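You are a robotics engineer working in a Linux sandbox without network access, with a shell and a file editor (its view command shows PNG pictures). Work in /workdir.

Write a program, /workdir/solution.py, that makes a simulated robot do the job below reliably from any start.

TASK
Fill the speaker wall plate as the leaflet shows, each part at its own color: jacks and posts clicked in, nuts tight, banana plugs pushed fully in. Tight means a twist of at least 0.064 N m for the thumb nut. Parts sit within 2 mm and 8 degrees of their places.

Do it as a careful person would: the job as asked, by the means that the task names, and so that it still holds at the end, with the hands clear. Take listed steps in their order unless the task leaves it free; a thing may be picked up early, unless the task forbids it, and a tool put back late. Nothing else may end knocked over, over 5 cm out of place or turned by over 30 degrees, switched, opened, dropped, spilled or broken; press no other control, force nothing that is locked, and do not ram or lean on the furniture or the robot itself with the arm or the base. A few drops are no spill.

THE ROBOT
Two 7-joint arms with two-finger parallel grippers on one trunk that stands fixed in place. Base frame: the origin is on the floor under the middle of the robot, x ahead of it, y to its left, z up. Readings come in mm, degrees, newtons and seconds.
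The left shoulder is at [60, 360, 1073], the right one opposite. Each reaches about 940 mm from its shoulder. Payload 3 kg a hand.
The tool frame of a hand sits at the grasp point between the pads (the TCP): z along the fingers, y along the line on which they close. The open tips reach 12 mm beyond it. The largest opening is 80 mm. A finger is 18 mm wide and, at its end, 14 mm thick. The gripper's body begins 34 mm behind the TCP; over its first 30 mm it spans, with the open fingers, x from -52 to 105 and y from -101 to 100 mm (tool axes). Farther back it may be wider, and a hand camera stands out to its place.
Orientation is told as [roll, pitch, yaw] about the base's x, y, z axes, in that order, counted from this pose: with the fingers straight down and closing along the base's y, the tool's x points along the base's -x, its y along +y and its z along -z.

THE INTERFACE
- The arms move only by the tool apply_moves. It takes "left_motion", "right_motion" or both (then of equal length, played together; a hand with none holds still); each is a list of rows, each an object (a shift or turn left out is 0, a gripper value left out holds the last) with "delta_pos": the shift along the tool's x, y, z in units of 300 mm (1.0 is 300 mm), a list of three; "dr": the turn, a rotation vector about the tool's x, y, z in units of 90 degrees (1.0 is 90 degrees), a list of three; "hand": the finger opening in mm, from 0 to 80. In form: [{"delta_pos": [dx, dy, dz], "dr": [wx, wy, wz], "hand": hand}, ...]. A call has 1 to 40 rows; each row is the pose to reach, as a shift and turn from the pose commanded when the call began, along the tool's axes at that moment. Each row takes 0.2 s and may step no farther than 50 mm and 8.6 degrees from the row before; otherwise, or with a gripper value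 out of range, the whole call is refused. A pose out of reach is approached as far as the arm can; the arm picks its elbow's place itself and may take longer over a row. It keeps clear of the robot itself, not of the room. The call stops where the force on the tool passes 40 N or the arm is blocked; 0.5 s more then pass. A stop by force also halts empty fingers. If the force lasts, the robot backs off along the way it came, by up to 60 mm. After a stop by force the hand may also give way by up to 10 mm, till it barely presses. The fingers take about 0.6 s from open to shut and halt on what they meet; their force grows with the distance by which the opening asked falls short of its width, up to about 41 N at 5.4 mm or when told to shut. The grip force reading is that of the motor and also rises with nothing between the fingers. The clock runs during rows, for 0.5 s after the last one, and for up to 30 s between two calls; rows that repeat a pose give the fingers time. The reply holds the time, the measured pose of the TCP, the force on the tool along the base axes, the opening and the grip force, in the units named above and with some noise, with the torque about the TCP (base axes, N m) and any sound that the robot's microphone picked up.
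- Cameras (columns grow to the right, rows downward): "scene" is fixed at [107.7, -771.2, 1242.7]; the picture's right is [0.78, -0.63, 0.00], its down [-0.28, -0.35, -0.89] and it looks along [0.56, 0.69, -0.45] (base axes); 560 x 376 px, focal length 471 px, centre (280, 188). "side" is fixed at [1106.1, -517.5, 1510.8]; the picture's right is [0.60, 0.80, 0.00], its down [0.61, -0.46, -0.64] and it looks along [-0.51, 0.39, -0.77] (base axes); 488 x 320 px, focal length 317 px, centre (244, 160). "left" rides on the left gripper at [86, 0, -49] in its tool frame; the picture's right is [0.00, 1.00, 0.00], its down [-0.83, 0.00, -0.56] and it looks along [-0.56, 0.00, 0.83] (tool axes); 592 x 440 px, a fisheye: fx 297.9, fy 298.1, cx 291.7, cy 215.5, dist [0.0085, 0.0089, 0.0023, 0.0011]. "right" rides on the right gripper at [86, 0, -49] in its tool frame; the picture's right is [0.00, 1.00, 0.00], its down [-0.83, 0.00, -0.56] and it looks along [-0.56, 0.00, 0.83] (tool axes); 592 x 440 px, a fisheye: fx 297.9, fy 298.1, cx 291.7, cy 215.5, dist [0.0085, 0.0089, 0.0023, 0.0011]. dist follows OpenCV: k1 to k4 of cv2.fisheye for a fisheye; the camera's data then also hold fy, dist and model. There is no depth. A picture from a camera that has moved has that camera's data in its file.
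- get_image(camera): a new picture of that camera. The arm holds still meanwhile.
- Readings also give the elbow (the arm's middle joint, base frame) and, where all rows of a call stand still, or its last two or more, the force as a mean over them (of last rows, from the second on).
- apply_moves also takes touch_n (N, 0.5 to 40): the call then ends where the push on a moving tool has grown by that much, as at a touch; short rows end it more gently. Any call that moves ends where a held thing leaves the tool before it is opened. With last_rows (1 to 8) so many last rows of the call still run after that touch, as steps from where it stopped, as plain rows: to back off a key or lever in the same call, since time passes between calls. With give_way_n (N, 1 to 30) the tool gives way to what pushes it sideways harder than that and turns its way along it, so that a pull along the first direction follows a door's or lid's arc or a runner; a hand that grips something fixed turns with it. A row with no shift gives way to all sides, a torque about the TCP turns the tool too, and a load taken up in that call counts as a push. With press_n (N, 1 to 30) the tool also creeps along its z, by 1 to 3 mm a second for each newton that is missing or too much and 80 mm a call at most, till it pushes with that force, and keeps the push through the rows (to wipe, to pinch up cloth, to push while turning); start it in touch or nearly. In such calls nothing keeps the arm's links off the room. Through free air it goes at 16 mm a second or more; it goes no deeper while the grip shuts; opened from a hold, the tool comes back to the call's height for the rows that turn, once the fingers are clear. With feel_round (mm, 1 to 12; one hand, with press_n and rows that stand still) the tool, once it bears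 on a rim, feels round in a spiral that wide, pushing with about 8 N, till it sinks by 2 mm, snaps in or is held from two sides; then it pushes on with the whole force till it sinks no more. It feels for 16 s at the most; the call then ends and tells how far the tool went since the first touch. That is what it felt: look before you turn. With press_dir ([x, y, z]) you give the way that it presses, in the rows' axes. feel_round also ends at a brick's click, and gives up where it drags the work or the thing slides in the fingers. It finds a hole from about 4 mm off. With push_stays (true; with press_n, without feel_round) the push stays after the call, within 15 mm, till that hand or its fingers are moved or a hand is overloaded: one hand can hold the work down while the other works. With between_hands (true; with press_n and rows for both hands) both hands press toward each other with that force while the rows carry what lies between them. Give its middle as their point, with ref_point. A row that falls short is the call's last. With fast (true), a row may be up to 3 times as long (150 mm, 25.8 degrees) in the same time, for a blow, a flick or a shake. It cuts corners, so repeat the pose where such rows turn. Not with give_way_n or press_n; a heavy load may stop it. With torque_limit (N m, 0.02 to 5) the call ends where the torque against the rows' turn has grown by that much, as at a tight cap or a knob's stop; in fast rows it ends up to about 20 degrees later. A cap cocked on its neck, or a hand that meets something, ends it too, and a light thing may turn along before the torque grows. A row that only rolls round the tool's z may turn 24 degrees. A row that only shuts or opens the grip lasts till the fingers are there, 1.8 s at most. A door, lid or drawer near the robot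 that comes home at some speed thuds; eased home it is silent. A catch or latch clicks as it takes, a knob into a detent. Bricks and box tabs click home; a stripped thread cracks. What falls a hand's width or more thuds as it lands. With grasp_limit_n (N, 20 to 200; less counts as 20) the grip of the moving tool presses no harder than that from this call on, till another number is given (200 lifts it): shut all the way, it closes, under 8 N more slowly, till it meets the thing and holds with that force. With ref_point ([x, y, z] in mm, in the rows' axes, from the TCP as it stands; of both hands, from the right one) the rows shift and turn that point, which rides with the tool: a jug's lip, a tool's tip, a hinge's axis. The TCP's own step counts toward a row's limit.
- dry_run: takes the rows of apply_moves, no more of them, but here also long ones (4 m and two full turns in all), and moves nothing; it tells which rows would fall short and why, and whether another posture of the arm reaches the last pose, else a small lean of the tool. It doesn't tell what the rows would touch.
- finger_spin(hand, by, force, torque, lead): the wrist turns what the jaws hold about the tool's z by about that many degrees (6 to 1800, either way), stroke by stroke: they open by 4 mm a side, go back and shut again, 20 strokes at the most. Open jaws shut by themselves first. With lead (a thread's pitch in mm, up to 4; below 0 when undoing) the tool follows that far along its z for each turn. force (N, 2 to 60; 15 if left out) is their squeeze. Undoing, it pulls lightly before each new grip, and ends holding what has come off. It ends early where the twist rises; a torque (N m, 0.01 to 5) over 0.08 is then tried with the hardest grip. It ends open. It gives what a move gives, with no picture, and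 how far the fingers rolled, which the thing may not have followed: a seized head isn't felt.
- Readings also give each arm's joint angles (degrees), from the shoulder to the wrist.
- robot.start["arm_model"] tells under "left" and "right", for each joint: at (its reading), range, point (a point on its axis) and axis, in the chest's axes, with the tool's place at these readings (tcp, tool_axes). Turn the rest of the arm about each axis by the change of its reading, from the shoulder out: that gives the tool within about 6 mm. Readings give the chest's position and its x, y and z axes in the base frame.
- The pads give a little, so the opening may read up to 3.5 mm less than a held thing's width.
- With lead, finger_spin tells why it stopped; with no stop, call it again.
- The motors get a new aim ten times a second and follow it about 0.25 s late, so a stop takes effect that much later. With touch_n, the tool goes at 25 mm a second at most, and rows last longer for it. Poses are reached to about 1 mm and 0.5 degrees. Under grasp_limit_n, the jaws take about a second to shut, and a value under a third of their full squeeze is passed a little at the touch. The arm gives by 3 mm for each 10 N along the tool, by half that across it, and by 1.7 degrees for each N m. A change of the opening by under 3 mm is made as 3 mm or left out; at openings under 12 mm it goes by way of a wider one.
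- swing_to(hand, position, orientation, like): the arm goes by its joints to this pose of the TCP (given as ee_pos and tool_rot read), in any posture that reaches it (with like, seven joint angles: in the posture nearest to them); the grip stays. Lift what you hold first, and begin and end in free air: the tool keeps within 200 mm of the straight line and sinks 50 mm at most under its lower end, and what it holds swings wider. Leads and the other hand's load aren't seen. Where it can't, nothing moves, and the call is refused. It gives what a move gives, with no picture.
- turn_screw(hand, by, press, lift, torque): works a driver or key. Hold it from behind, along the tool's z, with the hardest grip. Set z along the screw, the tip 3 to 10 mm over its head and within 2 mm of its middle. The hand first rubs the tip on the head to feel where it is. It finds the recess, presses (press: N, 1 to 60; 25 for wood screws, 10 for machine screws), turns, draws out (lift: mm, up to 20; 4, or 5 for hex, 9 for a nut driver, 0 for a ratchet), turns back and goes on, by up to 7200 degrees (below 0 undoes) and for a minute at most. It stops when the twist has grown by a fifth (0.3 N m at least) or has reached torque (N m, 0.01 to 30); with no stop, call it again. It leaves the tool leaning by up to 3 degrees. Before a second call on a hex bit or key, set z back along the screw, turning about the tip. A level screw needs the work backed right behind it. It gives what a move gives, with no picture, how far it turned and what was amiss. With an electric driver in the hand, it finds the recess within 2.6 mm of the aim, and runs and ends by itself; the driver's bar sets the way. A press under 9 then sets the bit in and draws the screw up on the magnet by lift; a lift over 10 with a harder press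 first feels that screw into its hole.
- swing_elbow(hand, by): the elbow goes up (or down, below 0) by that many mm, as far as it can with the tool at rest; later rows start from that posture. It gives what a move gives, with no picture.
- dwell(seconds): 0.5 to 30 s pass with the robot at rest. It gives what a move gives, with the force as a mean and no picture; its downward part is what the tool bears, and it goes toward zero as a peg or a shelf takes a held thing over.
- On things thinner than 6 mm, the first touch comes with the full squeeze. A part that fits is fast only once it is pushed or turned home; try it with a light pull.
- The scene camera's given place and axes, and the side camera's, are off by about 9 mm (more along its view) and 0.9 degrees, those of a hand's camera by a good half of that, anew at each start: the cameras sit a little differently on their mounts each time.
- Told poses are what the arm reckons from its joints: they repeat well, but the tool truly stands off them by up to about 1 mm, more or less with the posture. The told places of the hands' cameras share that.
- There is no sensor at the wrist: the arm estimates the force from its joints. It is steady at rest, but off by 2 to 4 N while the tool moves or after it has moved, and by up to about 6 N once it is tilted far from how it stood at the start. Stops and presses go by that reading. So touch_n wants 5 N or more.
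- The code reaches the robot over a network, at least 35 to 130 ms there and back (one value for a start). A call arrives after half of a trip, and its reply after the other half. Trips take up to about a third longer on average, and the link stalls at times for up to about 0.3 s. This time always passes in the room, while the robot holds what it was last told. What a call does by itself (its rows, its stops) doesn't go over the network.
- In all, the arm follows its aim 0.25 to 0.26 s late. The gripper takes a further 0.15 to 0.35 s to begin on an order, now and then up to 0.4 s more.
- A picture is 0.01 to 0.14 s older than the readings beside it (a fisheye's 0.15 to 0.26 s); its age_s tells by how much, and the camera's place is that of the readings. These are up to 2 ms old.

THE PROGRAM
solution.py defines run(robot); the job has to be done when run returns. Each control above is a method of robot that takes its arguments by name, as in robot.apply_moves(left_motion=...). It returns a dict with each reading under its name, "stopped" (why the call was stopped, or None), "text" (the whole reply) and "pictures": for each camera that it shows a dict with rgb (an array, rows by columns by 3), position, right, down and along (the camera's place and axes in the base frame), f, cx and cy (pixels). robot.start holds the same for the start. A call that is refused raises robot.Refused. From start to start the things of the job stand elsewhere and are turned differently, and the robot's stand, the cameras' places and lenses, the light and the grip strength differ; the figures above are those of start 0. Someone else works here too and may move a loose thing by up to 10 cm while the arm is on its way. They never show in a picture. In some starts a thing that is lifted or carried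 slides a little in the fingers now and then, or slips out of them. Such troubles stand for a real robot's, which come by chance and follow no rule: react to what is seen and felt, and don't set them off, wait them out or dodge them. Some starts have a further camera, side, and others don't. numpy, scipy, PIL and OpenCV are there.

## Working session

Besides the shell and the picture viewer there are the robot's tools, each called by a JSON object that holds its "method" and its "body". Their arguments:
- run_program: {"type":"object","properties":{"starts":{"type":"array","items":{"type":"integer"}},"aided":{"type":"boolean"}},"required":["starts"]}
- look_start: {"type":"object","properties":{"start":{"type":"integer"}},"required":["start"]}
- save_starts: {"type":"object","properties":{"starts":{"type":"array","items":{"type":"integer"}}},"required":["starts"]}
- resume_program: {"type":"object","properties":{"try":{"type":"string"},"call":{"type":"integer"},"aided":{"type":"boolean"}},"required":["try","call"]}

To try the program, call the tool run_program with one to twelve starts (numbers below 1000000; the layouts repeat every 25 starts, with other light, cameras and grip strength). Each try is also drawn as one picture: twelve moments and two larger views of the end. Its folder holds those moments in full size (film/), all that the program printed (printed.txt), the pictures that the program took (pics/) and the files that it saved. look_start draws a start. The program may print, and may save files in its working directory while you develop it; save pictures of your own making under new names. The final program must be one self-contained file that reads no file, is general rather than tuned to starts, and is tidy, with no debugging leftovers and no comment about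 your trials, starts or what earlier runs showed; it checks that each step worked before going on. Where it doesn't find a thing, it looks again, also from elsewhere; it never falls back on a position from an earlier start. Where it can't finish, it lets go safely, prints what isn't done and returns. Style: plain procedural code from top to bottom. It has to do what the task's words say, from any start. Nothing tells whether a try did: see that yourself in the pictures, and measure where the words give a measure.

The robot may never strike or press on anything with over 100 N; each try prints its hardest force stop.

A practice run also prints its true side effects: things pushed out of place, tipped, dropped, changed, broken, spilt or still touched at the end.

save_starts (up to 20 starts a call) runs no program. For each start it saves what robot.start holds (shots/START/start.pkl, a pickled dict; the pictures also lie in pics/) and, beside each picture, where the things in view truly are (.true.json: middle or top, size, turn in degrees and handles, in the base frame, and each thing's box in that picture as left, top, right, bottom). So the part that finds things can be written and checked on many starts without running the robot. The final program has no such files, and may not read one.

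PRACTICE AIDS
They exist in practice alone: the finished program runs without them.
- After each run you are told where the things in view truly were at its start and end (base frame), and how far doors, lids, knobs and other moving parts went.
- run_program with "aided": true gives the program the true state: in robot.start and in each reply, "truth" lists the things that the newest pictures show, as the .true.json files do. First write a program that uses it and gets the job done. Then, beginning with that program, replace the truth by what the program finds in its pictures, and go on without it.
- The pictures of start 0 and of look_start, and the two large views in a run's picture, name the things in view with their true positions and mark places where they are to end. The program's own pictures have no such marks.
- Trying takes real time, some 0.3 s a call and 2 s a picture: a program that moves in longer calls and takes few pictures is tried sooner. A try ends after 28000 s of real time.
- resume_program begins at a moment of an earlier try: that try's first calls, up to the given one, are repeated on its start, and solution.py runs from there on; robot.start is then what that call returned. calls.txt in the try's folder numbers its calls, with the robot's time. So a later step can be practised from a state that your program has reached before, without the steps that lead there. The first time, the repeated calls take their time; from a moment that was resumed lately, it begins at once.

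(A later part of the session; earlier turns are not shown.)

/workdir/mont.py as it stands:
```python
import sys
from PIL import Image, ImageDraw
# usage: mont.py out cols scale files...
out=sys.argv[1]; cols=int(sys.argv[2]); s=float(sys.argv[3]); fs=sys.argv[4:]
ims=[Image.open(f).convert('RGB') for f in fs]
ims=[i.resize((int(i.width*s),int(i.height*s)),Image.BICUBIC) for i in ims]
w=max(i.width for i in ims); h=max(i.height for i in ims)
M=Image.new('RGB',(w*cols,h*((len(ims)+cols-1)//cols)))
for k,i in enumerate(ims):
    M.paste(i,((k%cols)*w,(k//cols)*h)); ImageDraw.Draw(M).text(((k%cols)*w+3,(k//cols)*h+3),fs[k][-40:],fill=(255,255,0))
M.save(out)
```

{"method": "look_start", "body": {"start": 4}}

```text
clock: 0.0
left_ee_pos: [495.6, 210.7, 1079.8]
left_tool_rot: [0.0, 0.0, 0.1]
left_contact_force: [0.0, 0.0, 0.0]
left_torque: [0.0, 0.0, 0.0]
left_opening: 80.0
left_grasp_force: 0.1
left_joint angles: [10.8, -15.4, 7.7, 134.1, 2.3, 61.2, 17.1]
left_elbow: [52.9, 350.1, 1398.9]
right_ee_pos: [596.8, -160.2, 1071.2]
right_tool_rot: [0.0, 0.1, 0.0]
right_contact_force: [0.0, 0.0, 0.0]
right_torque: [0.0, 0.0, 0.0]
right_opening: 80.0
right_grasp_force: 0.1
right_joint angles: [15.6, 4.4, 4.9, 113.0, -0.4, 62.7, 20.7]
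right_elbow: [160.0, -325.3, 1382.0]
chest position: [-0.1, 0.1, 1073.0]
chest axes: [[1.0, -0.0002, 0.0], [0.0002, 1.0, 0.0], [0.0, 0.0, 1.0]]
pictures: runs/003_start4/pics/000_scene.png, runs/003_start4/pics/000_right.png, runs/003_start4/pics/000_left.png, runs/003_start4/pics/000_side.png
```

```bash
cd /workdir; python3 - <<'EOF'
import json,glob,pickle
for s in range(25):
    th={}
    for f in glob.glob(f'/workdir/shots/{s}/pics/*.true.json'):
        for t in json.load(open(f))['things']:
            th[(t['name'],tuple(t['centre']))]=t
    d=pickle.load(open(f'shots/{s}/start.pkl','rb'))
    pl=sorted(k[1] for k in th if k[0]=='banana plug')
    x0,y0=pl[-1][0],pl[-1][1]
    print('start',s,len(th),'plug',pl[-1],th[('banana plug',pl[-1])]['yaw'],'L',d['left_ee_pos'],'R',d['right_ee_pos'],d['chest position'],list(d['pictures']))
    for n in sorted(set(k[0] for k in th)):
        if n=='banana plug':continue
        print('    ',n,[(int(k[1][0]-x0),int(k[1][1]-y0),int(k[1][2]),int(th[k]['yaw']),th[k]['tilt']) for k in sorted(th) if k[0]==n])
EOF
python3 mont.py v/a.png 3 1.1 shots/{1,2,3,4,5,6,7,8,9}/pics/000_left.png
```

```text
start 0 16 plug (760.0, -371.0, 767.0) -90.0 L [535.7, 164.3, 1007.6] R [457.9, -291.4, 1100.3] [-0.0, 0.1, 1073.1] ['scene', 'right', 'left', 'side']
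     binding post [(-109, 314, 749, 10, 90), (-71, 401, 749, 73, 90), (-3, 393, 749, -114, 90), (90, 452, 749, -103, 90)]
     insulating bushing [(-209, 426, 747, -102, 0), (-168, 262, 747, -105, 0), (-44, 313, 747, -85, 0), (110, 179, 747, -77, 0)]
     thumb nut [(-217, 85, 748, -111, 0), (-208, -104, 748, -162, 0), (-101, 3, 748, -117, 0), (-45, 49, 748, -25, 0)]
start 1 16 plug (760.0, -371.0, 767.0) -90.0 L [537.5, 231.8, 1054.7] R [498.1, -239.1, 1070.6] [0.1, -0.1, 1073.1] ['scene', 'right', 'left', 'side']
     binding post [(-35, 408, 762, -90, 0), (-35, 454, 762, -90, 0), (-34, 323, 749, 165, 90), (-14, 542, 749, 145, 90)]
     insulating bushing [(-155, 399, 747, 152, 0), (-108, 294, 747, -30, 0), (-13, 47, 747, 17, 0), (5, 417, 747, 106, 0)]
     thumb nut [(-184, -85, 748, -19, 0), (-92, 50, 748, -127, 0), (-83, -61, 748, 105, 0), (-30, -183, 748, -50, 0)]
start 2 16 plug (660.0, -371.0, 767.0) -90.0 L [506.5, 160.4, 1051.8] R [546.4, -251.7, 1098.4] [0.1, 0.1, 1073.0] ['scene', 'right', 'left', 'side']
     binding post [(-35, 408, 762, -90, 0), (-35, 454, 762, -90, 0), (23, 322, 749, 133, 90), (115, 537, 749, 150, 90)]
     insulating bushing [(-178, 269, 747, 118, 0), (-74, 416, 747, -121, 0), (-63, 496, 747, 102, 0), (-51, 314, 747, -163, 0)]
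     thumb nut [(-102, 70, 748, 66, 0), (-65, -156, 748, -107, 0), (-43, -22, 748, -172, 0), (37, -81, 748, 125, 0)]
start 3 16 plug (760.0, -271.0, 767.0) -90.0 L [551.4, 188.6, 1032.8] R [583.9, -179.3, 1008.5] [-0.2, 0.1, 1073.1] ['scene', 'right', 'left', 'side']
     binding post [(-69, 530, 749, -161, 90), (-35, 408, 762, -90, 0), (-11, 315, 749, 150, 90), (-5, 453, 749, -118, 90)]
     insulating bushing [(-215, 148, 747, 134, 0), (-135, 222, 747, -179, 0), (13, 53, 747, 62, 0), (41, 509, 747, 68, 0)]
     thumb nut [(-195, -61, 748, 105, 0), (-142, 120, 748, -34, 0), (-128, 55, 748, -60, 0), (65, -161, 748, 111, 0)]
start 4 16 plug (710.0, -271.0, 767.0) -90.0 L [495.6, 210.7, 1079.8] R [596.8, -160.2, 1071.2] [-0.1, 0.1, 1073.0] ['scene', 'right', 'left', 'side']
     binding post [(-11, 326, 749, -177, 90), (1, 452, 749, 103, 90), (11, 369, 749, 85, 90), (11, 507, 749, -13, 90)]
     insulating bushing [(-176, 264, 747, 57, 0), (-161, 459, 747, 110, 0), (-81, 437, 747, -53, 0), (107, 376, 747, -111, 0)]
     thumb nut [(-169, -29, 748, 76, 0), (-147, -113, 748, -39, 0), (-76, 5, 748, 177, 0), (49, -6, 748, -131, 0)]
start 5 16 plug (560.0, -321.0, 767.0) -90.0 L [557.9, 241.5, 1025.8] R [483.2, -197.4, 1014.5] [-0.1, -0.1, 1072.7] ['scene', 'right', 'left', 'side']
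     binding post [(-79, 416, 749, -117, 90), (-35, 362, 762, -90, 0), (-35, 454, 762, -90, 0), (12, 402, 749, -87, 90)]
     insulating bushing [(-181, 430, 747, -168, 0), (-140, 358, 747, -167, 0), (76, 172, 747, 49, 0), (82, 507, 747, 23, 0)]
     thumb nut [(-133, -92, 748, -11, 0), (-115, -239, 748, 64, 0), (-54, 9, 748, 93, 0), (46, -20, 748, -125, 0)]
start 6 16 plug (710.0, -271.0, 767.0) -90.0 L [463.8, 245.9, 1059.4] R [619.3, -282.0, 1067.9] [-0.0, 0.1, 1073.1] ['scene', 'right', 'left', 'side']
     binding post [(-35, 408, 762, -90, 0), (-2, 361, 749, 75, 90), (0, 448, 749, 139, 90), (4, 507, 749, -85, 90)]
     insulating bushing [(-112, 239, 747, 52, 0), (-97, 132, 747, -101, 0), (-69, 342, 747, 144, 0), (100, 248, 747, 33, 0)]
     thumb nut [(-116, 77, 748, 91, 0), (-86, 10, 748, -75, 0), (-28, -178, 748, -58, 0), (29, 51, 748, -95, 0)]
start 7 16 plug (560.0, -321.0, 767.0) -90.0 L [505.8, 210.0, 1023.6] R [563.6, -185.1, 1096.4] [-0.1, -0.1, 1072.9] ['scene', 'right', 'left', 'side']
     binding post [(-70, 384, 749, -79, 90), (-35, 408, 762, -90, 0), (-35, 500, 762, -90, 0), (-7, 448, 749, 114, 90)]
     insulating bushing [(-181, 398, 747, -134, 0), (-76, 329, 747, -169, 0), (69, 194, 747, 175, 0), (104, 287, 747, -9, 0)]
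     thumb nut [(-179, 21, 748, -8, 0), (-121, -43, 748, -114, 0), (-100, -142, 748, -40, 0), (-68, 0, 748, 25, 0)]
start 8 16 plug (510.0, -271.0, 767.0) -90.0 L [555.3, 219.1, 1069.9] R [498.1, -253.9, 1076.6] [-0.1, -0.1, 1073.0] ['scene', 'right', 'left', 'side']
     binding post [(-99, 320, 749, -161, 90), (-67, 531, 749, 10, 90), (-10, 400, 749, -106, 90), (-9, 496, 749, -94, 90)]
     insulating bushing [(-222, 232, 747, -102, 0), (-183, 175, 747, -29, 0), (109, 314, 747, -65, 0), (173, 458, 747, -53, 0)]
     thumb nut [(-193, -41, 748, 98, 0), (-186, 123, 748, -85, 0), (-68, -171, 748, -67, 0), (-59, -100, 748, -78, 0)]
start 9 16 plug (660.0, -321.0, 767.0) -90.0 L [513.7, 285.3, 1072.1] R [670.1, -185.0, 1022.6] [-0.3, 0.1, 1073.1] ['scene', 'right', 'left', 'side']
     binding post [(-147, 535, 749, 15, 90), (-19, 323, 749, 29, 90), (-2, 425, 749, 80, 90), (0, 470, 749, 47, 90)]
     insulating bushing [(-155, 279, 747, 64, 0), (-139, 484, 747, -21, 0), (-105, 36, 747, 126, 0), (-85, 343, 749, 99, 15)]
     thumb nut [(-195, 11, 748, -110, 0), (-177, -60, 748, -99, 0), (-103, 167, 748, -48, 0), (-75, -40, 748, -162, 0)]
start 10 16 plug (760.0, -371.0, 767.0) -90.0 L [636.8, 160.8, 1034.1] R [496.0, -282.4, 1100.2] [-0.0, 0.1, 1072.9] ['scene', 'right', 'left', 'side']
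     binding post [(-35, 362, 762, -90, 0), (-35, 454, 762, -90, 0), (5, 498, 749, -179, 90), (7, 352, 749, 109, 90)]
     insulating bushing [(-221, 229, 747, 36, 0), (-196, 347, 747, 125, 0), (-135, 254, 747, -45, 0), (113, 507, 747, -4, 0)]
     thumb nut [(-176, -5, 748, 151, 0), (-142, -103, 748, 89, 0), (-129, 20, 748, -69, 0), (-62, -75, 748, -157, 0)]
start 11 16 plug (660.0, -421.0, 767.0) -90.0 L [481.4, 62.2, 1003.2] R [477.9, -318.9, 1029.5] [0.0, -0.1, 1073.2] ['scene', 'right', 'left', 'side']
     binding post [(-80, 503, 749, 63, 90), (-35, 408, 762, -90, 0), (-5, 468, 749, -119, 90), (1, 385, 749, 61, 90)]
     insulating bushing [(-163, 166, 747, 162, 0), (-162, 480, 747, -34, 0), (-142, 276, 747, 147, 0), (58, 520, 747, 127, 0)]
     thumb nut [(-214, 25, 748, -53, 0), (-112, 68, 748, -152, 0), (-52, -145, 748, -60, 0), (63, -56, 748, -179, 0)]
start 12 16 plug (510.0, -271.0, 767.0) -90.0 L [451.3, 279.5, 1019.5] R [590.2, -234.6, 1030.4] [0.1, 0.0, 1073.0] ['scene', 'right', 'left', 'side']
     binding post [(-43, 318, 749, -7, 90), (-35, 408, 762, -90, 0), (-1, 438, 749, -64, 90), (83, 494, 749, 2, 90)]
     insulating bushing [(-135, 3, 747, 158, 0), (-130, 312, 747, 177, 0), (62, 207, 747, -53, 0), (91, 315, 747, -117, 0)]
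     thumb nut [(-100, 133, 748, -176, 0), (-68, -124, 748, 175, 0), (-55, -175, 748, -86, 0), (66, -71, 748, 3, 0)]
start 13 16 plug (510.0, -271.0, 767.0) -90.0 L [566.4, 269.9, 1062.5] R [497.4, -131.4, 1014.2] [-0.1, 0.3, 1073.0] ['scene', 'right', 'left', 'side']
     binding post [(-77, 444, 749, -56, 90), (2, 319, 749, -113, 90), (3, 462, 749, -131, 90), (6, 417, 749, 67, 90)]
     insulating bushing [(-111, 256, 747, -42, 0), (-110, 210, 747, 79, 0), (67, 195, 747, -5, 0), (102, 377, 747, 167, 0)]
     thumb nut [(-212, -116, 748, 32, 0), (-181, 11, 748, 79, 0), (-120, 65, 748, -116, 0), (34, -71, 748, 67, 0)]
start 14 16 plug (710.0, -271.0, 767.0) -90.0 L [560.2, 244.7, 993.6] R [549.2, -225.8, 1002.6] [-0.1, 0.0, 1072.9] ['scene', 'right', 'left', 'side']
     binding post [(-35, 454, 762, -90, 0), (-4, 525, 749, -124, 90), (4, 305, 749, 70, 90), (10, 406, 749, 84, 90)]
     insulating bushing [(-156, 207, 747, 122, 0), (-149, 276, 747, -166, 0), (-30, 49, 747, -139, 0), (89, 479, 747, -47, 0)]
     thumb nut [(-182, -75, 748, 115, 0), (-167, 99, 748, 87, 0), (-45, -161, 748, -67, 0), (-38, 5, 748, 44, 0)]
start 15 16 plug (760.0, -221.0, 767.0) -90.0 L [502.0, 349.3, 998.3] R [678.6, -118.0, 1063.3] [0.2, 0.1, 1072.9] ['scene', 'right', 'left', 'side']
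     binding post [(-35, 454, 762, -90, 0), (-35, 500, 762, -90, 0), (0, 431, 749, 74, 90), (68, 226, 749, 143, 90)]
     insulating bushing [(-210, 339, 747, 148, 0), (-191, 462, 747, -62, 0), (-118, 221, 747, -117, 0), (-6, 342, 747, 118, 0)]
     thumb nut [(-197, -66, 748, 158, 0), (-128, -142, 748, -102, 0), (-114, 72, 748, -14, 0), (-96, -41, 748, -10, 0)]
start 16 16 plug (710.0, -371.0, 767.0) -90.0 L [669.1, 177.4, 1027.2] R [531.8, -291.3, 1089.7] [0.1, 0.0, 1072.9] ['scene', 'right', 'left', 'side']
     binding post [(-172, 385, 749, -93, 90), (-16, 314, 749, 144, 90), (-5, 444, 749, -117, 90), (22, 495, 749, 127, 90)]
     insulating bushing [(-187, 142, 747, -64, 0), (-132, 220, 747, -4, 0), (-4, 372, 747, -146, 0), (162, 452, 747, 171, 0)]
     thumb nut [(-224, -161, 748, 141, 0), (-154, 73, 748, 107, 0), (-66, -63, 748, 167, 0), (-63, 36, 748, -70, 0)]
start 17 16 plug (610.0, -271.0, 767.0) -90.0 L [552.5, 214.0, 1052.3] R [510.4, -222.8, 1041.2] [0.1, -0.0, 1073.0] ['scene', 'right', 'left', 'side']
     binding post [(-40, 307, 749, -10, 90), (-35, 408, 762, -90, 0), (-35, 500, 762, -90, 0), (0, 479, 749, -131, 90)]
     insulating bushing [(-207, 194, 747, -84, 0), (-71, 355, 747, -45, 0), (80, 222, 747, 136, 0), (145, 469, 747, 132, 0)]
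     thumb nut [(-201, -28, 748, -177, 0), (-117, -26, 748, -25, 0), (-45, 19, 748, 139, 0), (61, 26, 748, 7, 0)]
start 18 16 plug (510.0, -371.0, 767.0) -90.0 L [529.6, 188.4, 1018.2] R [518.1, -214.8, 1060.4] [0.1, 0.0, 1073.1] ['scene', 'right', 'left', 'side']
     binding post [(-68, 527, 749, 13, 90), (-35, 408, 762, -90, 0), (-35, 454, 762, -90, 0), (-9, 362, 749, 97, 90)]
     insulating bushing [(-135, 55, 747, 151, 0), (98, 299, 747, 56, 0), (101, 449, 747, 91, 0), (122, 511, 747, -150, 0)]
     thumb nut [(-133, -57, 748, -15, 0), (-62, -76, 748, -52, 0), (23, 46, 748, 28, 0), (46, -140, 748, -89, 0)]
start 19 16 plug (710.0, -371.0, 767.0) -90.0 L [487.2, 173.5, 1044.4] R [489.4, -290.2, 1081.1] [-0.1, -0.1, 1072.8] ['scene', 'right', 'left', 'side']
     binding post [(-157, 508, 749, -138, 90), (-65, 462, 749, 110, 90), (-35, 408, 762, -90, 0), (7, 309, 749, 169, 90)]
     insulating bushing [(-227, 408, 747, -137, 0), (-144, 307, 747, 179, 0), (-135, 374, 749, 84, 14), (83, 197, 747, -24, 0)]
     thumb nut [(-130, -5, 748, -56, 0), (-95, -46, 748, -97, 0), (-78, -214, 748, 97, 0), (-49, -67, 748, -92, 0)]
start 20 16 plug (560.0, -321.0, 767.0) -90.0 L [569.4, 256.5, 1038.6] R [495.9, -137.1, 1088.2] [-0.1, 0.0, 1072.9] ['scene', 'right', 'left', 'side']
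     binding post [(-83, 366, 749, -85, 90), (-35, 454, 762, -90, 0), (-1, 342, 749, 35, 90), (59, 511, 749, 37, 90)]
     insulating bushing [(-173, 323, 747, -88, 0), (-78, 420, 747, 19, 0), (63, 257, 747, 143, 0), (75, 447, 747, 0, 0)]
     thumb nut [(-195, -33, 748, -144, 0), (-171, -99, 748, -52, 0), (-55, -48, 748, -134, 0), (-38, 20, 748, 79, 0)]
start 21 16 plug (660.0, -271.0, 767.0) -90.0 L [611.4, 247.3, 998.1] R [638.7, -237.4, 1009.9] [-0.0, 0.0, 1073.0] ['scene', 'right', 'left', 'side']
     binding post [(-35, 454, 762, -90, 0), (-14, 321, 749, -162, 90), (-8, 418, 749, 95, 90), (5, 514, 749, -10, 90)]
     insulating bushing [(-203, 272, 747, -63, 0), (-188, 402, 747, 132, 0), (-155, 184, 747, -71, 0), (-150, 138, 747, 40, 0)]
     thumb nut [(-154, 57, 748, 142, 0), (-148, -27, 748, -99, 0), (-131, -99, 748, 134, 0), (-103, 45, 748, -61, 0)]
start 22 16 plug (710.0, -371.0, 767.0) -90.0 L [615.3, 212.1, 1002.0] R [484.4, -298.6, 1016.9] [0.1, -0.1, 1073.1] ['scene', 'right', 'left', 'side']
     binding post [(-35, 408, 762, -90, 0), (-35, 454, 762, -90, 0), (-35, 500, 762, -90, 0), (5, 350, 749, -123, 90)]
     insulating bushing [(-202, 411, 747, 159, 0), (-146, 375, 747, 175, 0), (-143, 303, 747, -163, 0), (106, 411, 747, -178, 0)]
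     thumb nut [(-198, 51, 748, 2, 0), (-194, 131, 748, -178, 0), (-152, -5, 748, 110, 0), (-116, -161, 748, -78, 0)]
start 23 16 plug (710.0, -371.0, 767.0) -90.0 L [663.7, 214.6, 1071.8] R [581.2, -268.2, 1090.6] [-0.1, 0.1, 1073.1] ['scene', 'right', 'left', 'side']
     binding post [(-164, 352, 749, -86, 90), (-43, 323, 749, 146, 90), (-35, 408, 762, -90, 0), (6, 497, 749, -147, 90)]
     insulating bushing [(-216, 26, 747, 89, 0), (-145, 266, 747, 53, 0), (-82, 464, 747, -120, 0), (5, 427, 747, -118, 0)]
     thumb nut [(-164, -50, 748, 50, 0), (-109, 25, 748, 31, 0), (-46, -32, 748, -61, 0), (-29, 45, 748, 38, 0)]
start 24 16 plug (660.0, -371.0, 767.0) -90.0 L [529.7, 255.2, 994.4] R [618.3, -319.0, 1066.3] [-0.1, 0.1, 1073.0] ['scene', 'right', 'left', 'side']
     binding post [(-35, 408, 762, -90, 0), (-35, 500, 762, -90, 0), (-5, 364, 749, -107, 90), (13, 470, 749, -94, 90)]
     insulating bushing [(-121, 257, 747, 76, 0), (-114, 84, 747, -3, 0), (-80, 433, 747, -121, 0), (7, 426, 747, -101, 0)]
     thumb nut [(-129, 146, 748, 134, 0), (-45, -20, 748, 110, 0), (-41, 48, 748, -83, 0), (39, -98, 748, -32, 0)]
```

View /workdir/v/a.png

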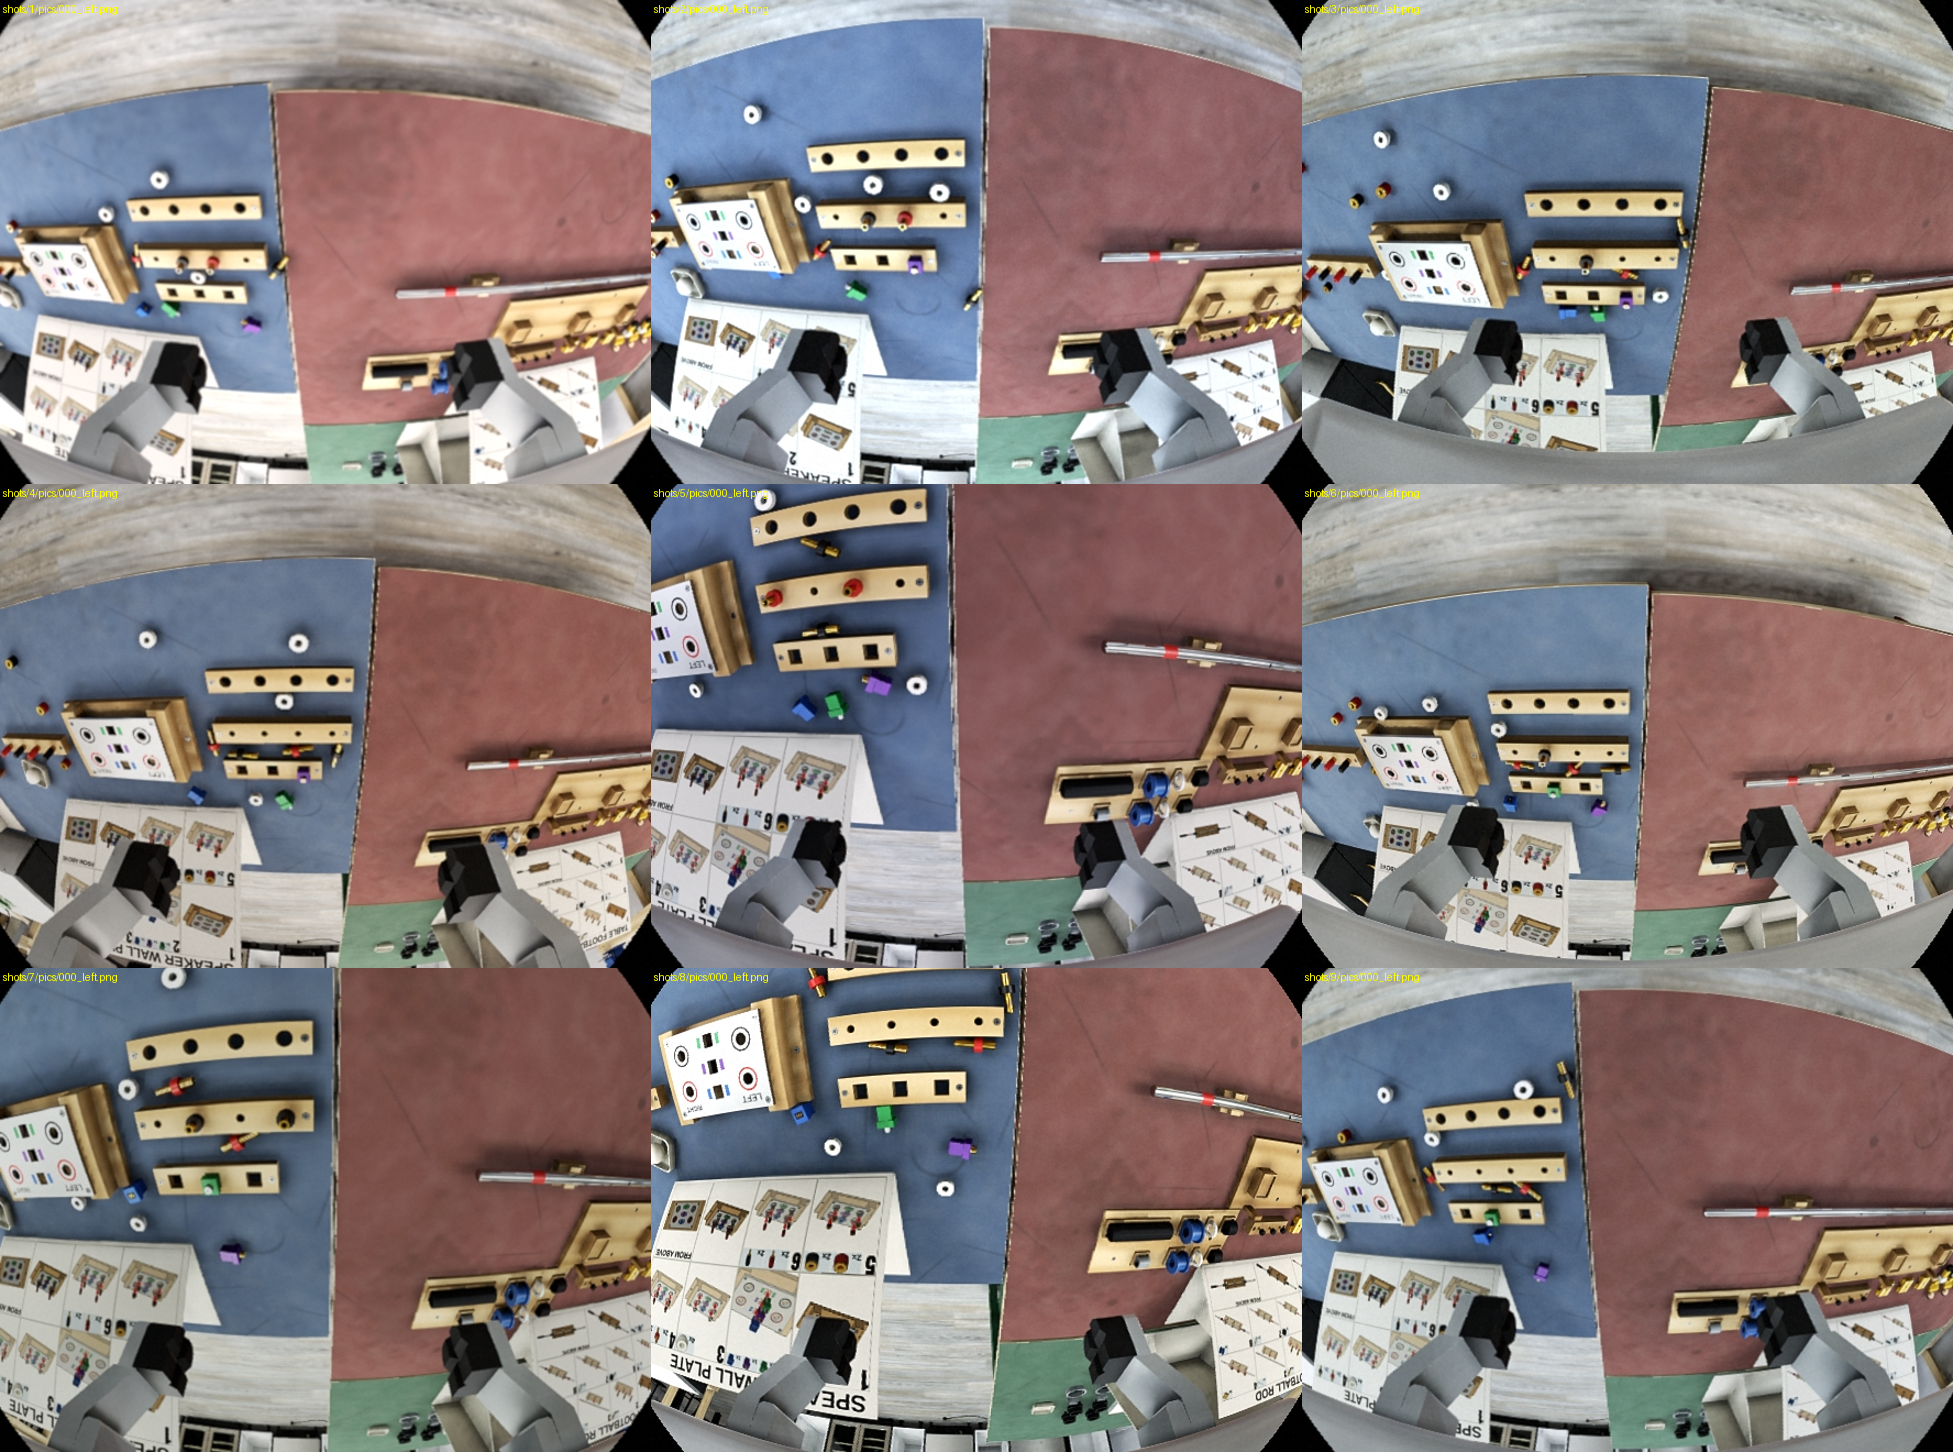

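```bash
cd /workdir; mkdir -p dev; cat > dev/cam.py <<'EOF'
import numpy as np, cv2, json, pickle
def project(p, P):
    P=np.asarray(P,float); d=P-np.asarray(p['position'])
    x=d@np.asarray(p['right']); y=d@np.asarray(p['down']); z=d@np.asarray(p['along'])
    if 'dist' in p:
        r=np.hypot(x,y)+1e-9; t=np.arctan2(r,z); k=p['dist']; t2=t*t
        td=t*(1+t2*(k[0]+t2*(k[1]+t2*(k[2]+t2*k[3]))))
        return np.stack([p['cx']+p['f']*td*x/r, p['cy']+p['fy']*td*y/r],-1)
    return np.stack([p['cx']+p['f']*x/z,p['cy']+p['f']*y/z],-1)
def topdown(p,x0,x1,y0,y1,z,s):
    xs=np.arange(x1,x0,-1/s); ys=np.arange(y1,y0,-1/s)
    X,Y=np.meshgrid(xs,ys,indexing='ij')
    uv=project(p,np.stack([X,Y,np.full_like(X,z)],-1)).astype(np.float32)
    return cv2.remap(np.ascontiguousarray(p['rgb']),uv[...,0]-.5,uv[...,1]-.5,cv2.INTER_CUBIC)
def grid(im,x1,y1,s,step=50,ox=0,oy=0):
    im=im.copy()
    for x in range(int(x1//step*step),-2000,-step):
        r=int((x1-x)*s)
        if r>=im.shape[0]:break
        im[r,::4]=(255,255,0); cv2.putText(im,str(x),(2,r-2),0,.4,(255,255,0))
    for y in range(int(y1//step*step),-2000,-step):
        c=int((y1-y)*s)
        if c>=im.shape[1]:break
        im[::4,c]=(255,255,0); cv2.putText(im,str(y),(c+2,12),0,.4,(255,255,0))
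    return im
def save(f,im): cv2.imwrite(f,np.ascontiguousarray(im[...,::-1]))
EOF
python3 - <<'EOF'
import sys; sys.path.insert(0,'dev')
from cam import *
d=pickle.load(open('shots/8/start.pkl','rb'))
d2=pickle.load(open('shots/2/start.pkl','rb'))
a=grid(topdown(d2['pictures']['left'],400,950,-300,250,745,2),950,250,2)
b=grid(topdown(d2['pictures']['right'],400,950,-700,-300,745,2),950,-300,2)
save('v/a.png',np.hstack([a,b]))
EOF
```

```text
(no output)
```

View /workdir/v/a.png

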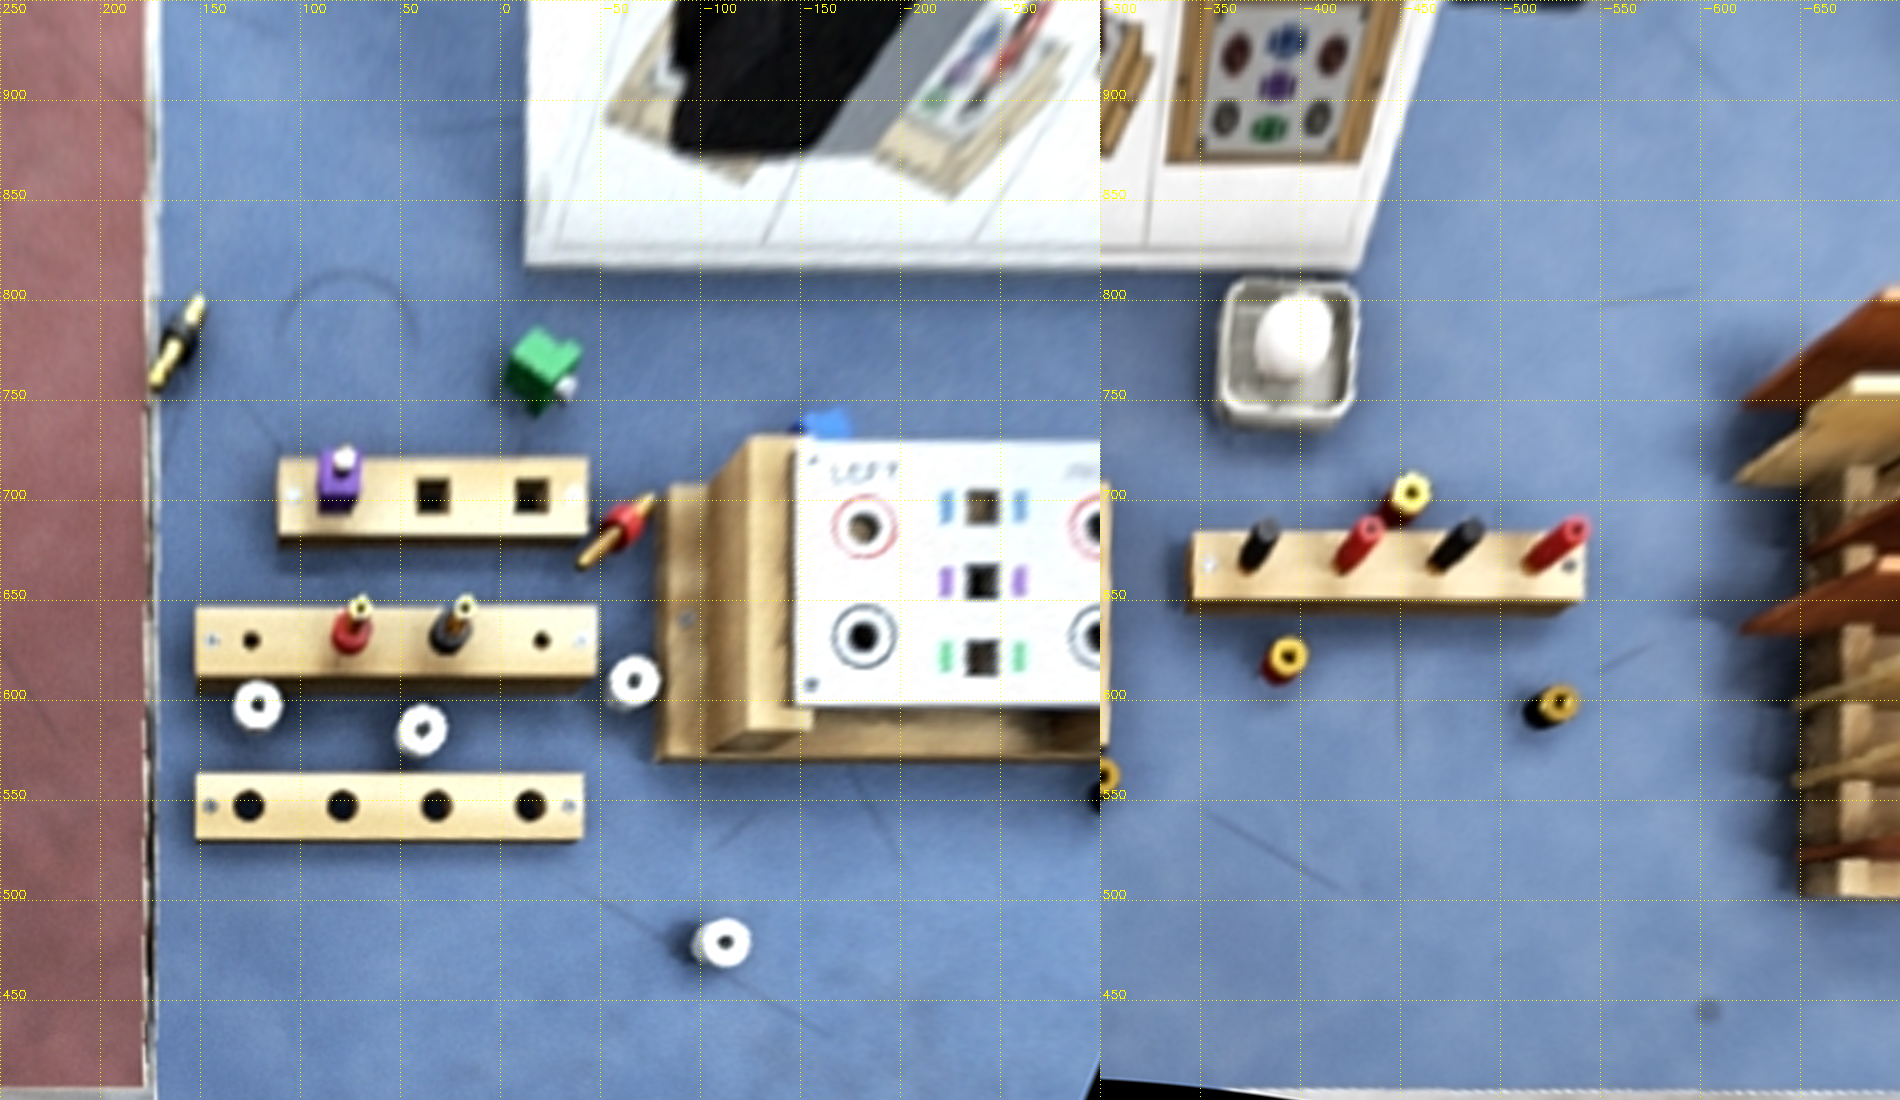

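```bash
cd /workdir; cat > dev/base0.py <<'EOF'
import math, time, pickle
import numpy as np
import cv2
from scipy.spatial.transform import Rotation as Rot
DOWN=np.diag([-1.,1.,-1.])
class S: pass
def rot(rpy): return Rot.from_euler('xyz',rpy,degrees=True).as_matrix()@DOWN
def pose(h): return np.array(S.r[h+'_ee_pos'],float), rot(S.r[h+'_tool_rot'])
def rows_to(h,p,R,hand=None,step=45,turn=8,hold=0):
    p0,R0=pose(h)
    d=R0.T@(np.asarray(p,float)-p0); w=Rot.from_matrix(R0.T@R).as_rotvec(degrees=True)
    n=max(1,int(np.ceil(max(np.linalg.norm(d)/step,np.linalg.norm(w)/turn))))
    rows=[]
    for i in list(range(1,n+1))+[n]*hold:
        r={'delta_pos':(d*i/n/300).tolist(),'dr':(w*i/n/90).tolist()}
        if hand is not None: r['hand']=float(hand)
        rows.append(r)
    return rows
def go(h,p,R,hand=None,step=45,turn=8,hold=0,**kw):
    S.r=S.robot.apply_moves(**{h+'_motion':rows_to(h,p,R,hand,step,turn,hold)},**kw)
    q,Q=pose(h)
    print('go',h,np.round(p,1),'err',np.round(q-p,2),np.round(Rot.from_matrix(Q@R.T).as_rotvec(degrees=True),2),'F',S.r[h+'_contact_force'],'open',S.r[h+'_opening'],S.r[h+'_grasp_force'],'t',S.r['clock'],S.r['stopped'],list(S.r.get('pictures',{})))
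    return S.r
def shot(h,name=None):
    r=S.robot.get_image(camera=h)
    p=dict(r['pictures'][h]); p['readings']={k:v for k,v in r.items() if k not in('pictures','text')}
    p['last']={k:v for k,v in S.r.items() if k not in('pictures','text')}
    S.shots.append(p)
    return p
def dump():
    pickle.dump(S.shots,open('shots.pkl','wb'))
def init(robot):
    S.robot=robot; S.r=robot.start; S.shots=[]
EOF
cat > dev/e1.py <<'EOF'
def run(robot):
    init(robot)
    print([a for a in dir(robot) if not a.startswith('_')])
    go('left',[420,330,1070],rot([0,0,0]))
    print(S.r['text'])
    # plate from above
    go('right',[520,-90,930],rot([0,0,0]),hold=2); shot('right')
    print(S.robot.get_image(camera='scene')['text'])
    go('right',[520,-90,850],rot([0,0,0]),hold=2); shot('right')
    go('right',[540,-90,830],rot([0,25,0]),hold=2); shot('right')
    # leaflet
    for y in (10,-90,-190):
        go('right',[590,y,900],rot([0,-25,0]),hold=2); shot('right')
    go('right',[480,-250,900],rot([0,0,0]),hand=20,hold=4); shot('right')
    go('right',[480,-250,900],rot([0,0,0]),hand=0,hold=4); shot('right')
    go('right',[500,-340,820],rot([0,0,0]),hand=80,hold=4); shot('right')
    go('right',[420,-400,1000],rot([0,0,0]),hold=2)
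    for p in ([570,130,820],[600,200,820],[500,180,820],[430,80,820],[560,20,830]):
        go('left',p,rot([0,0,0]),hold=2); shot('left')
    print(robot.dry_run(left_motion=[{'delta_pos':[-1.5,0,0]}]))
    dump()
EOF
cat dev/base0.py dev/e1.py > solution.py
```

```text
(no output)
```

{"method": "run_program", "body": {"starts": [8]}}

```text
start 8: the program ran to its end; ended at 34 s after 32 calls; force stops 0; side effects: none; picture: runs/004_start8/film.png
truly, at the start (base frame, mm): insulating bushing middle [619.0, 43.0, 747.0], turned -65.0 degrees; banana plug middle [510.0, -363.0, 767.0], turned -90.0 degrees; insulating bushing middle [683.0, 187.0, 747.0], turned -53.0 degrees; banana plug middle [510.0, -271.0, 767.0], turned -90.0 degrees; insulating bushing middle [327.0, -96.0, 747.0], turned -29.0 degrees; banana plug middle [510.0, -409.0, 767.0], turned -90.0 degrees; insulating bushing middle [288.0, -39.0, 747.0], turned -102.0 degrees; banana plug middle [510.0, -317.0, 767.0], turned -90.0 degrees; binding post middle [500.0, 129.0, 749.0], turned -106.0 degrees; thumb nut middle [317.0, -312.0, 748.0], turned 98.0 degrees; binding post middle [443.0, 260.0, 749.0], turned 10.0 degrees; thumb nut middle [442.0, -442.0, 748.0], turned -67.0 degrees; binding post middle [411.0, 49.0, 749.0], turned -161.0 degrees; thumb nut middle [324.0, -148.0, 748.0], turned -85.0 degrees; binding post middle [501.0, 225.0, 749.0], turned -94.0 degrees; thumb nut middle [451.0, -371.0, 748.0], turned -78.0 degrees
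truly, at the end (base frame, mm): insulating bushing middle [619.0, 43.0, 747.0], turned -65.0 degrees; banana plug middle [510.0, -363.0, 767.0], turned -90.0 degrees; insulating bushing middle [683.0, 187.0, 747.0], turned -53.0 degrees; banana plug middle [510.0, -271.0, 767.0], turned -90.0 degrees; insulating bushing middle [327.0, -96.0, 747.0], turned -29.0 degrees; banana plug middle [510.0, -409.0, 767.0], turned -90.0 degrees; insulating bushing middle [288.0, -39.0, 747.0], turned -102.0 degrees; banana plug middle [510.0, -317.0, 767.0], turned -90.0 degrees; binding post middle [500.0, 129.0, 749.0], turned -106.0 degrees; thumb nut middle [317.0, -312.0, 748.0], turned 98.0 degrees; binding post middle [443.0, 260.0, 749.0], turned 10.0 degrees; thumb nut middle [442.0, -442.0, 748.0], turned -67.0 degrees; binding post middle [411.0, 49.0, 749.0], turned -161.0 degrees; thumb nut middle [324.0, -148.0, 748.0], turned -85.0 degrees; binding post middle [501.0, 225.0, 749.0], turned -94.0 degrees; thumb nut middle [451.0, -371.0, 748.0], turned -78.0 degrees
 151.0, -0.6, 62.2, 5.3]
left_elbow: [-44.0, 372.0, 1382.1]
right_ee_pos: [498.1, -253.9, 1076.6]
right_tool_rot: [0.0, 0.0, 0.0]
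right_contact_force: [-0.2, -1.0, 0.6]
right_torque: [0.07, 0.04, -0.05]
right_opening: 80.0
right_grasp_force: 0.0
right_joint angles: [6.2, -16.9, 7.0, 136.1, 2.3, 60.7, 11.7]
right_elbow: [44.9, -352.1, 1398.7]
left joints allow a turn about the tool's z of: [270.0, -170.0]
chest position: [-0.1, -0.1, 1073.0]
chest axes: [[1.0, 0.0, 0.0], [0.0, 1.0, 0.0], [0.0, 0.0, 1.0]]
go right [520 -90 930] err [-0.1  0.  -0.6] [0. 0. 0.] F [-0.1, 1.2, -0.4] open 80.0 0.0 t 4.2 None []
taken
go right [520 -90 850] err [-0.5  0.   0.3] [0.  0.  0.1] F [-0.3, -0.1, 1.4] open 80.0 0.1 t 6.0 None []
go right [540 -90 830] err [ 0.8 -0.3 -0.2] [-0.09 -0.1  -0.16] F [-0.9, 1.0, 1.6] open 80.0 0.0 t 8.0 None []
go right [590  10 900] err [-0.6  0.3  0.3] [-0.27  0.1   0.17] F [-1.0, -0.2, 1.6] open 80.0 0.2 t 10.6 None []
go right [590 -90 900] err [-0.1 -0.4 -0.5] [ 0.45 -0.2  -0.09] F [-0.5, 0.3, -0.4] open 80.0 0.0 t 12.4 None []
go right [ 590 -190  900] err [ 0.1  0.8 -0.5] [-0.09 -0.   -0.04] F [-1.0, 0.7, 0.8] open 80.0 0.0 t 14.2 None []
go right [ 480 -250  900] err [ 0.7 -0.5  1. ] [-0.1  0.2  0.1] F [-0.2, 1.7, 1.5] open 19.8 0.0 t 16.6 None []
go right [ 480 -250  900] err [-0.2  0.1  0.3] [-0.1  0.2  0.1] F [-0.2, 0.9, 1.2] open 0.0 25.6 t 18.3 None []
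go right [ 500 -340  820] err [-0.3 -0.2 -0.7] [ 0.1 -0.2 -0.1] F [-0.8, 0.5, 1.5] open 79.5 0.1 t 20.5 None []
go right [ 420 -400 1000] err [-0.3  0.1  0.7] [ 0.1 -0.2 -0.1] F [-0.5, 0.3, -0.8] open 79.5 0.1 t 22.7 None []
go left [570 130 820] err [-1.8  0.  -0.1] [0. 0. 0.] F [2.5, 0.0, -0.6] open 80.0 0.0 t 26.2 None []
go left [600 200 820] err [0.6 0.2 0.3] [-0.1 -0.1 -0. ] F [1.3, -0.8, -0.4] open 80.0 0.0 t 27.8 None []
go left [500 180 820] err [ 0.2  0.2 -0.4] [0.  0.3 0. ] F [2.9, 0.2, -0.8] open 80.0 0.1 t 29.5 None []
go left [430  80 820] err [-0.4  0.   0.8] [-0.1 -0.3  0.2] F [1.7, 0.2, 1.7] open 80.0 0.1 t 31.3 None []
go left [560  20 830] err [ 0.1 -0.2 -0.9] [ 0.2  0.1 -0.1] F [1.8, 0.2, 1.0] open 80.0 0.1 t 33.3 None []
{'stopped': None, 'text': 'left hand would fall short: row 1 (row 1: the arm is stretched; short by 221.0 mm and 0.0 degrees; no clear posture reaches the last pose from here)', 'left hand would fall short': 'row 1 (row 1: the arm is stretched; short by 221.0 mm and 0.0 degrees; no clear posture reaches the last pose from here)', 'pictures': {}}
```

```bash
cd /workdir; ls runs/004_start8 runs/004_start8/pics; head -30 runs/004_start8/printed.txt; cat runs/004_start8/calls.txt | head; python3 - <<'EOF'
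import sys; sys.path.insert(0,'dev')
from cam import *
sh=pickle.load(open('runs/004_start8/shots.pkl','rb'))
print(sh[0]['readings'])
ims=[cv2.resize(np.rot90(s['rgb'],2)[30:440],None,fx=1.7,fy=1.7,interpolation=cv2.INTER_CUBIC) for s in sh]
save('v/a.png',np.vstack([np.hstack(ims[1:3]),np.hstack([ims[3],ims[5]])]))
save('v/b.png',np.vstack([np.hstack(ims[6:8]),np.hstack([ims[8],ims[9]])]))
EOF
```

```text
runs/004_start8:
calls.txt
film
film.png
pics
printed.txt
shots.pkl
solution.py

runs/004_start8/pics:
000_left.json
000_left.png
000_right.json
000_right.png
000_scene.json
000_scene.png
000_side.json
000_side.png
003_right.json
003_right.png
004_scene.json
004_scene.png
006_right.json
006_right.png
008_right.json
008_right.png
011_right.json
011_right.png
013_right.json
013_right.png
015_right.json
015_right.png
018_right.json
018_right.png
020_right.json
020_right.png
022_right.json
022_right.png
026_left.json
026_left.png
029_left.json
029_left.png
031_left.json
031_left.png
033_left.json
033_left.png
036_left.json
036_left.png
['Refused', 'start']
go left [ 420  330 1070] err [ 0.6 -0.2 -0.1] [ 0.1 -0.1  0. ] F [2.1, 0.3, 0.1] open 80.0 0.0 t 2.2 None []
clock: 2.2
left_ee_pos: [420.6, 329.8, 1069.9]
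left_tool_rot: [0.1, -0.1, 0.0]
left_contact_force: [2.1, 0.3, 0.1]
left_torque: [0.0, 0.23, 0.11]
left_opening: 80.0
left_grasp_force: 0.0
left_joint angles: [5.8, -33.3, -0.9, 151.0, -0.6, 62.2, 5.3]
left_elbow: [-44.0, 372.0, 1382.1]
right_ee_pos: [498.1, -253.9, 1076.6]
right_tool_rot: [0.0, 0.0, 0.0]
right_contact_force: [-0.2, -1.0, 0.6]
right_torque: [0.07, 0.04, -0.05]
right_opening: 80.0
right_grasp_force: 0.0
right_joint angles: [6.2, -16.9, 7.0, 136.1, 2.3, 60.7, 11.7]
right_elbow: [44.9, -352.1, 1398.7]
left joints allow a turn about the tool's z of: [270.0, -170.0]
chest position: [-0.1, -0.1, 1073.0]
chest axes: [[1.0, 0.0, 0.0], [0.0, 1.0, 0.0], [0.0, 0.0, 1.0]]
go right [520 -90 930] err [-0.1  0.  -0.6] [0. 0. 0.] F [-0.1, 1.2, -0.4] open 80.0 0.0 t 4.2 None []
taken
go right [520 -90 850] err [-0.5  0.   0.3] [0.  0.  0.1] F [-0.3, -0.1, 1.4] open 80.0 0.1 t 6.0 None []
go right [540 -90 830] err [ 0.8 -0.3 -0.2] [-0.09 -0.1  -0.16] F [-0.9, 1.0, 1.6] open 80.0 0.0 t 8.0 None []
go right [590  10 900] err [-0.6  0.3  0.3] [-0.27  0.1   0.17] F [-1.0, -0.2, 1.6] open 80.0 0.2 t 10.6 None []
go right [590 -90 900] err [-0.1 -0.4 -0.5] [ 0.45 -0.2  -0.09] F [-0.5, 0.3, -0.4] open 80.0 0.0 t 12.4 None []
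go right [ 590 -190  900] err [ 0.1  0.8 -0.5] [-0.09 -0.   -0.04] F [-1.0, 0.7, 0.8] open 80.0 0.0 t 14.2 None []
go right [ 480 -250  900] err [ 0.7 -0.5  1. ] [-0.1  0.2  0.1] F [-0.2, 1.7, 1.5] open 19.8 0.0 t 16.6 None []
1 2.2 s apply_moves
2 4.2 s apply_moves
3 4.4 s get_image
4 4.5 s get_image
5 6.0 s apply_moves
6 6.1 s get_image
7 8.0 s apply_moves
8 8.1 s get_image
9 10.6 s apply_moves
10 10.7 s get_image
{'stopped': None, 'taken': ''}
```

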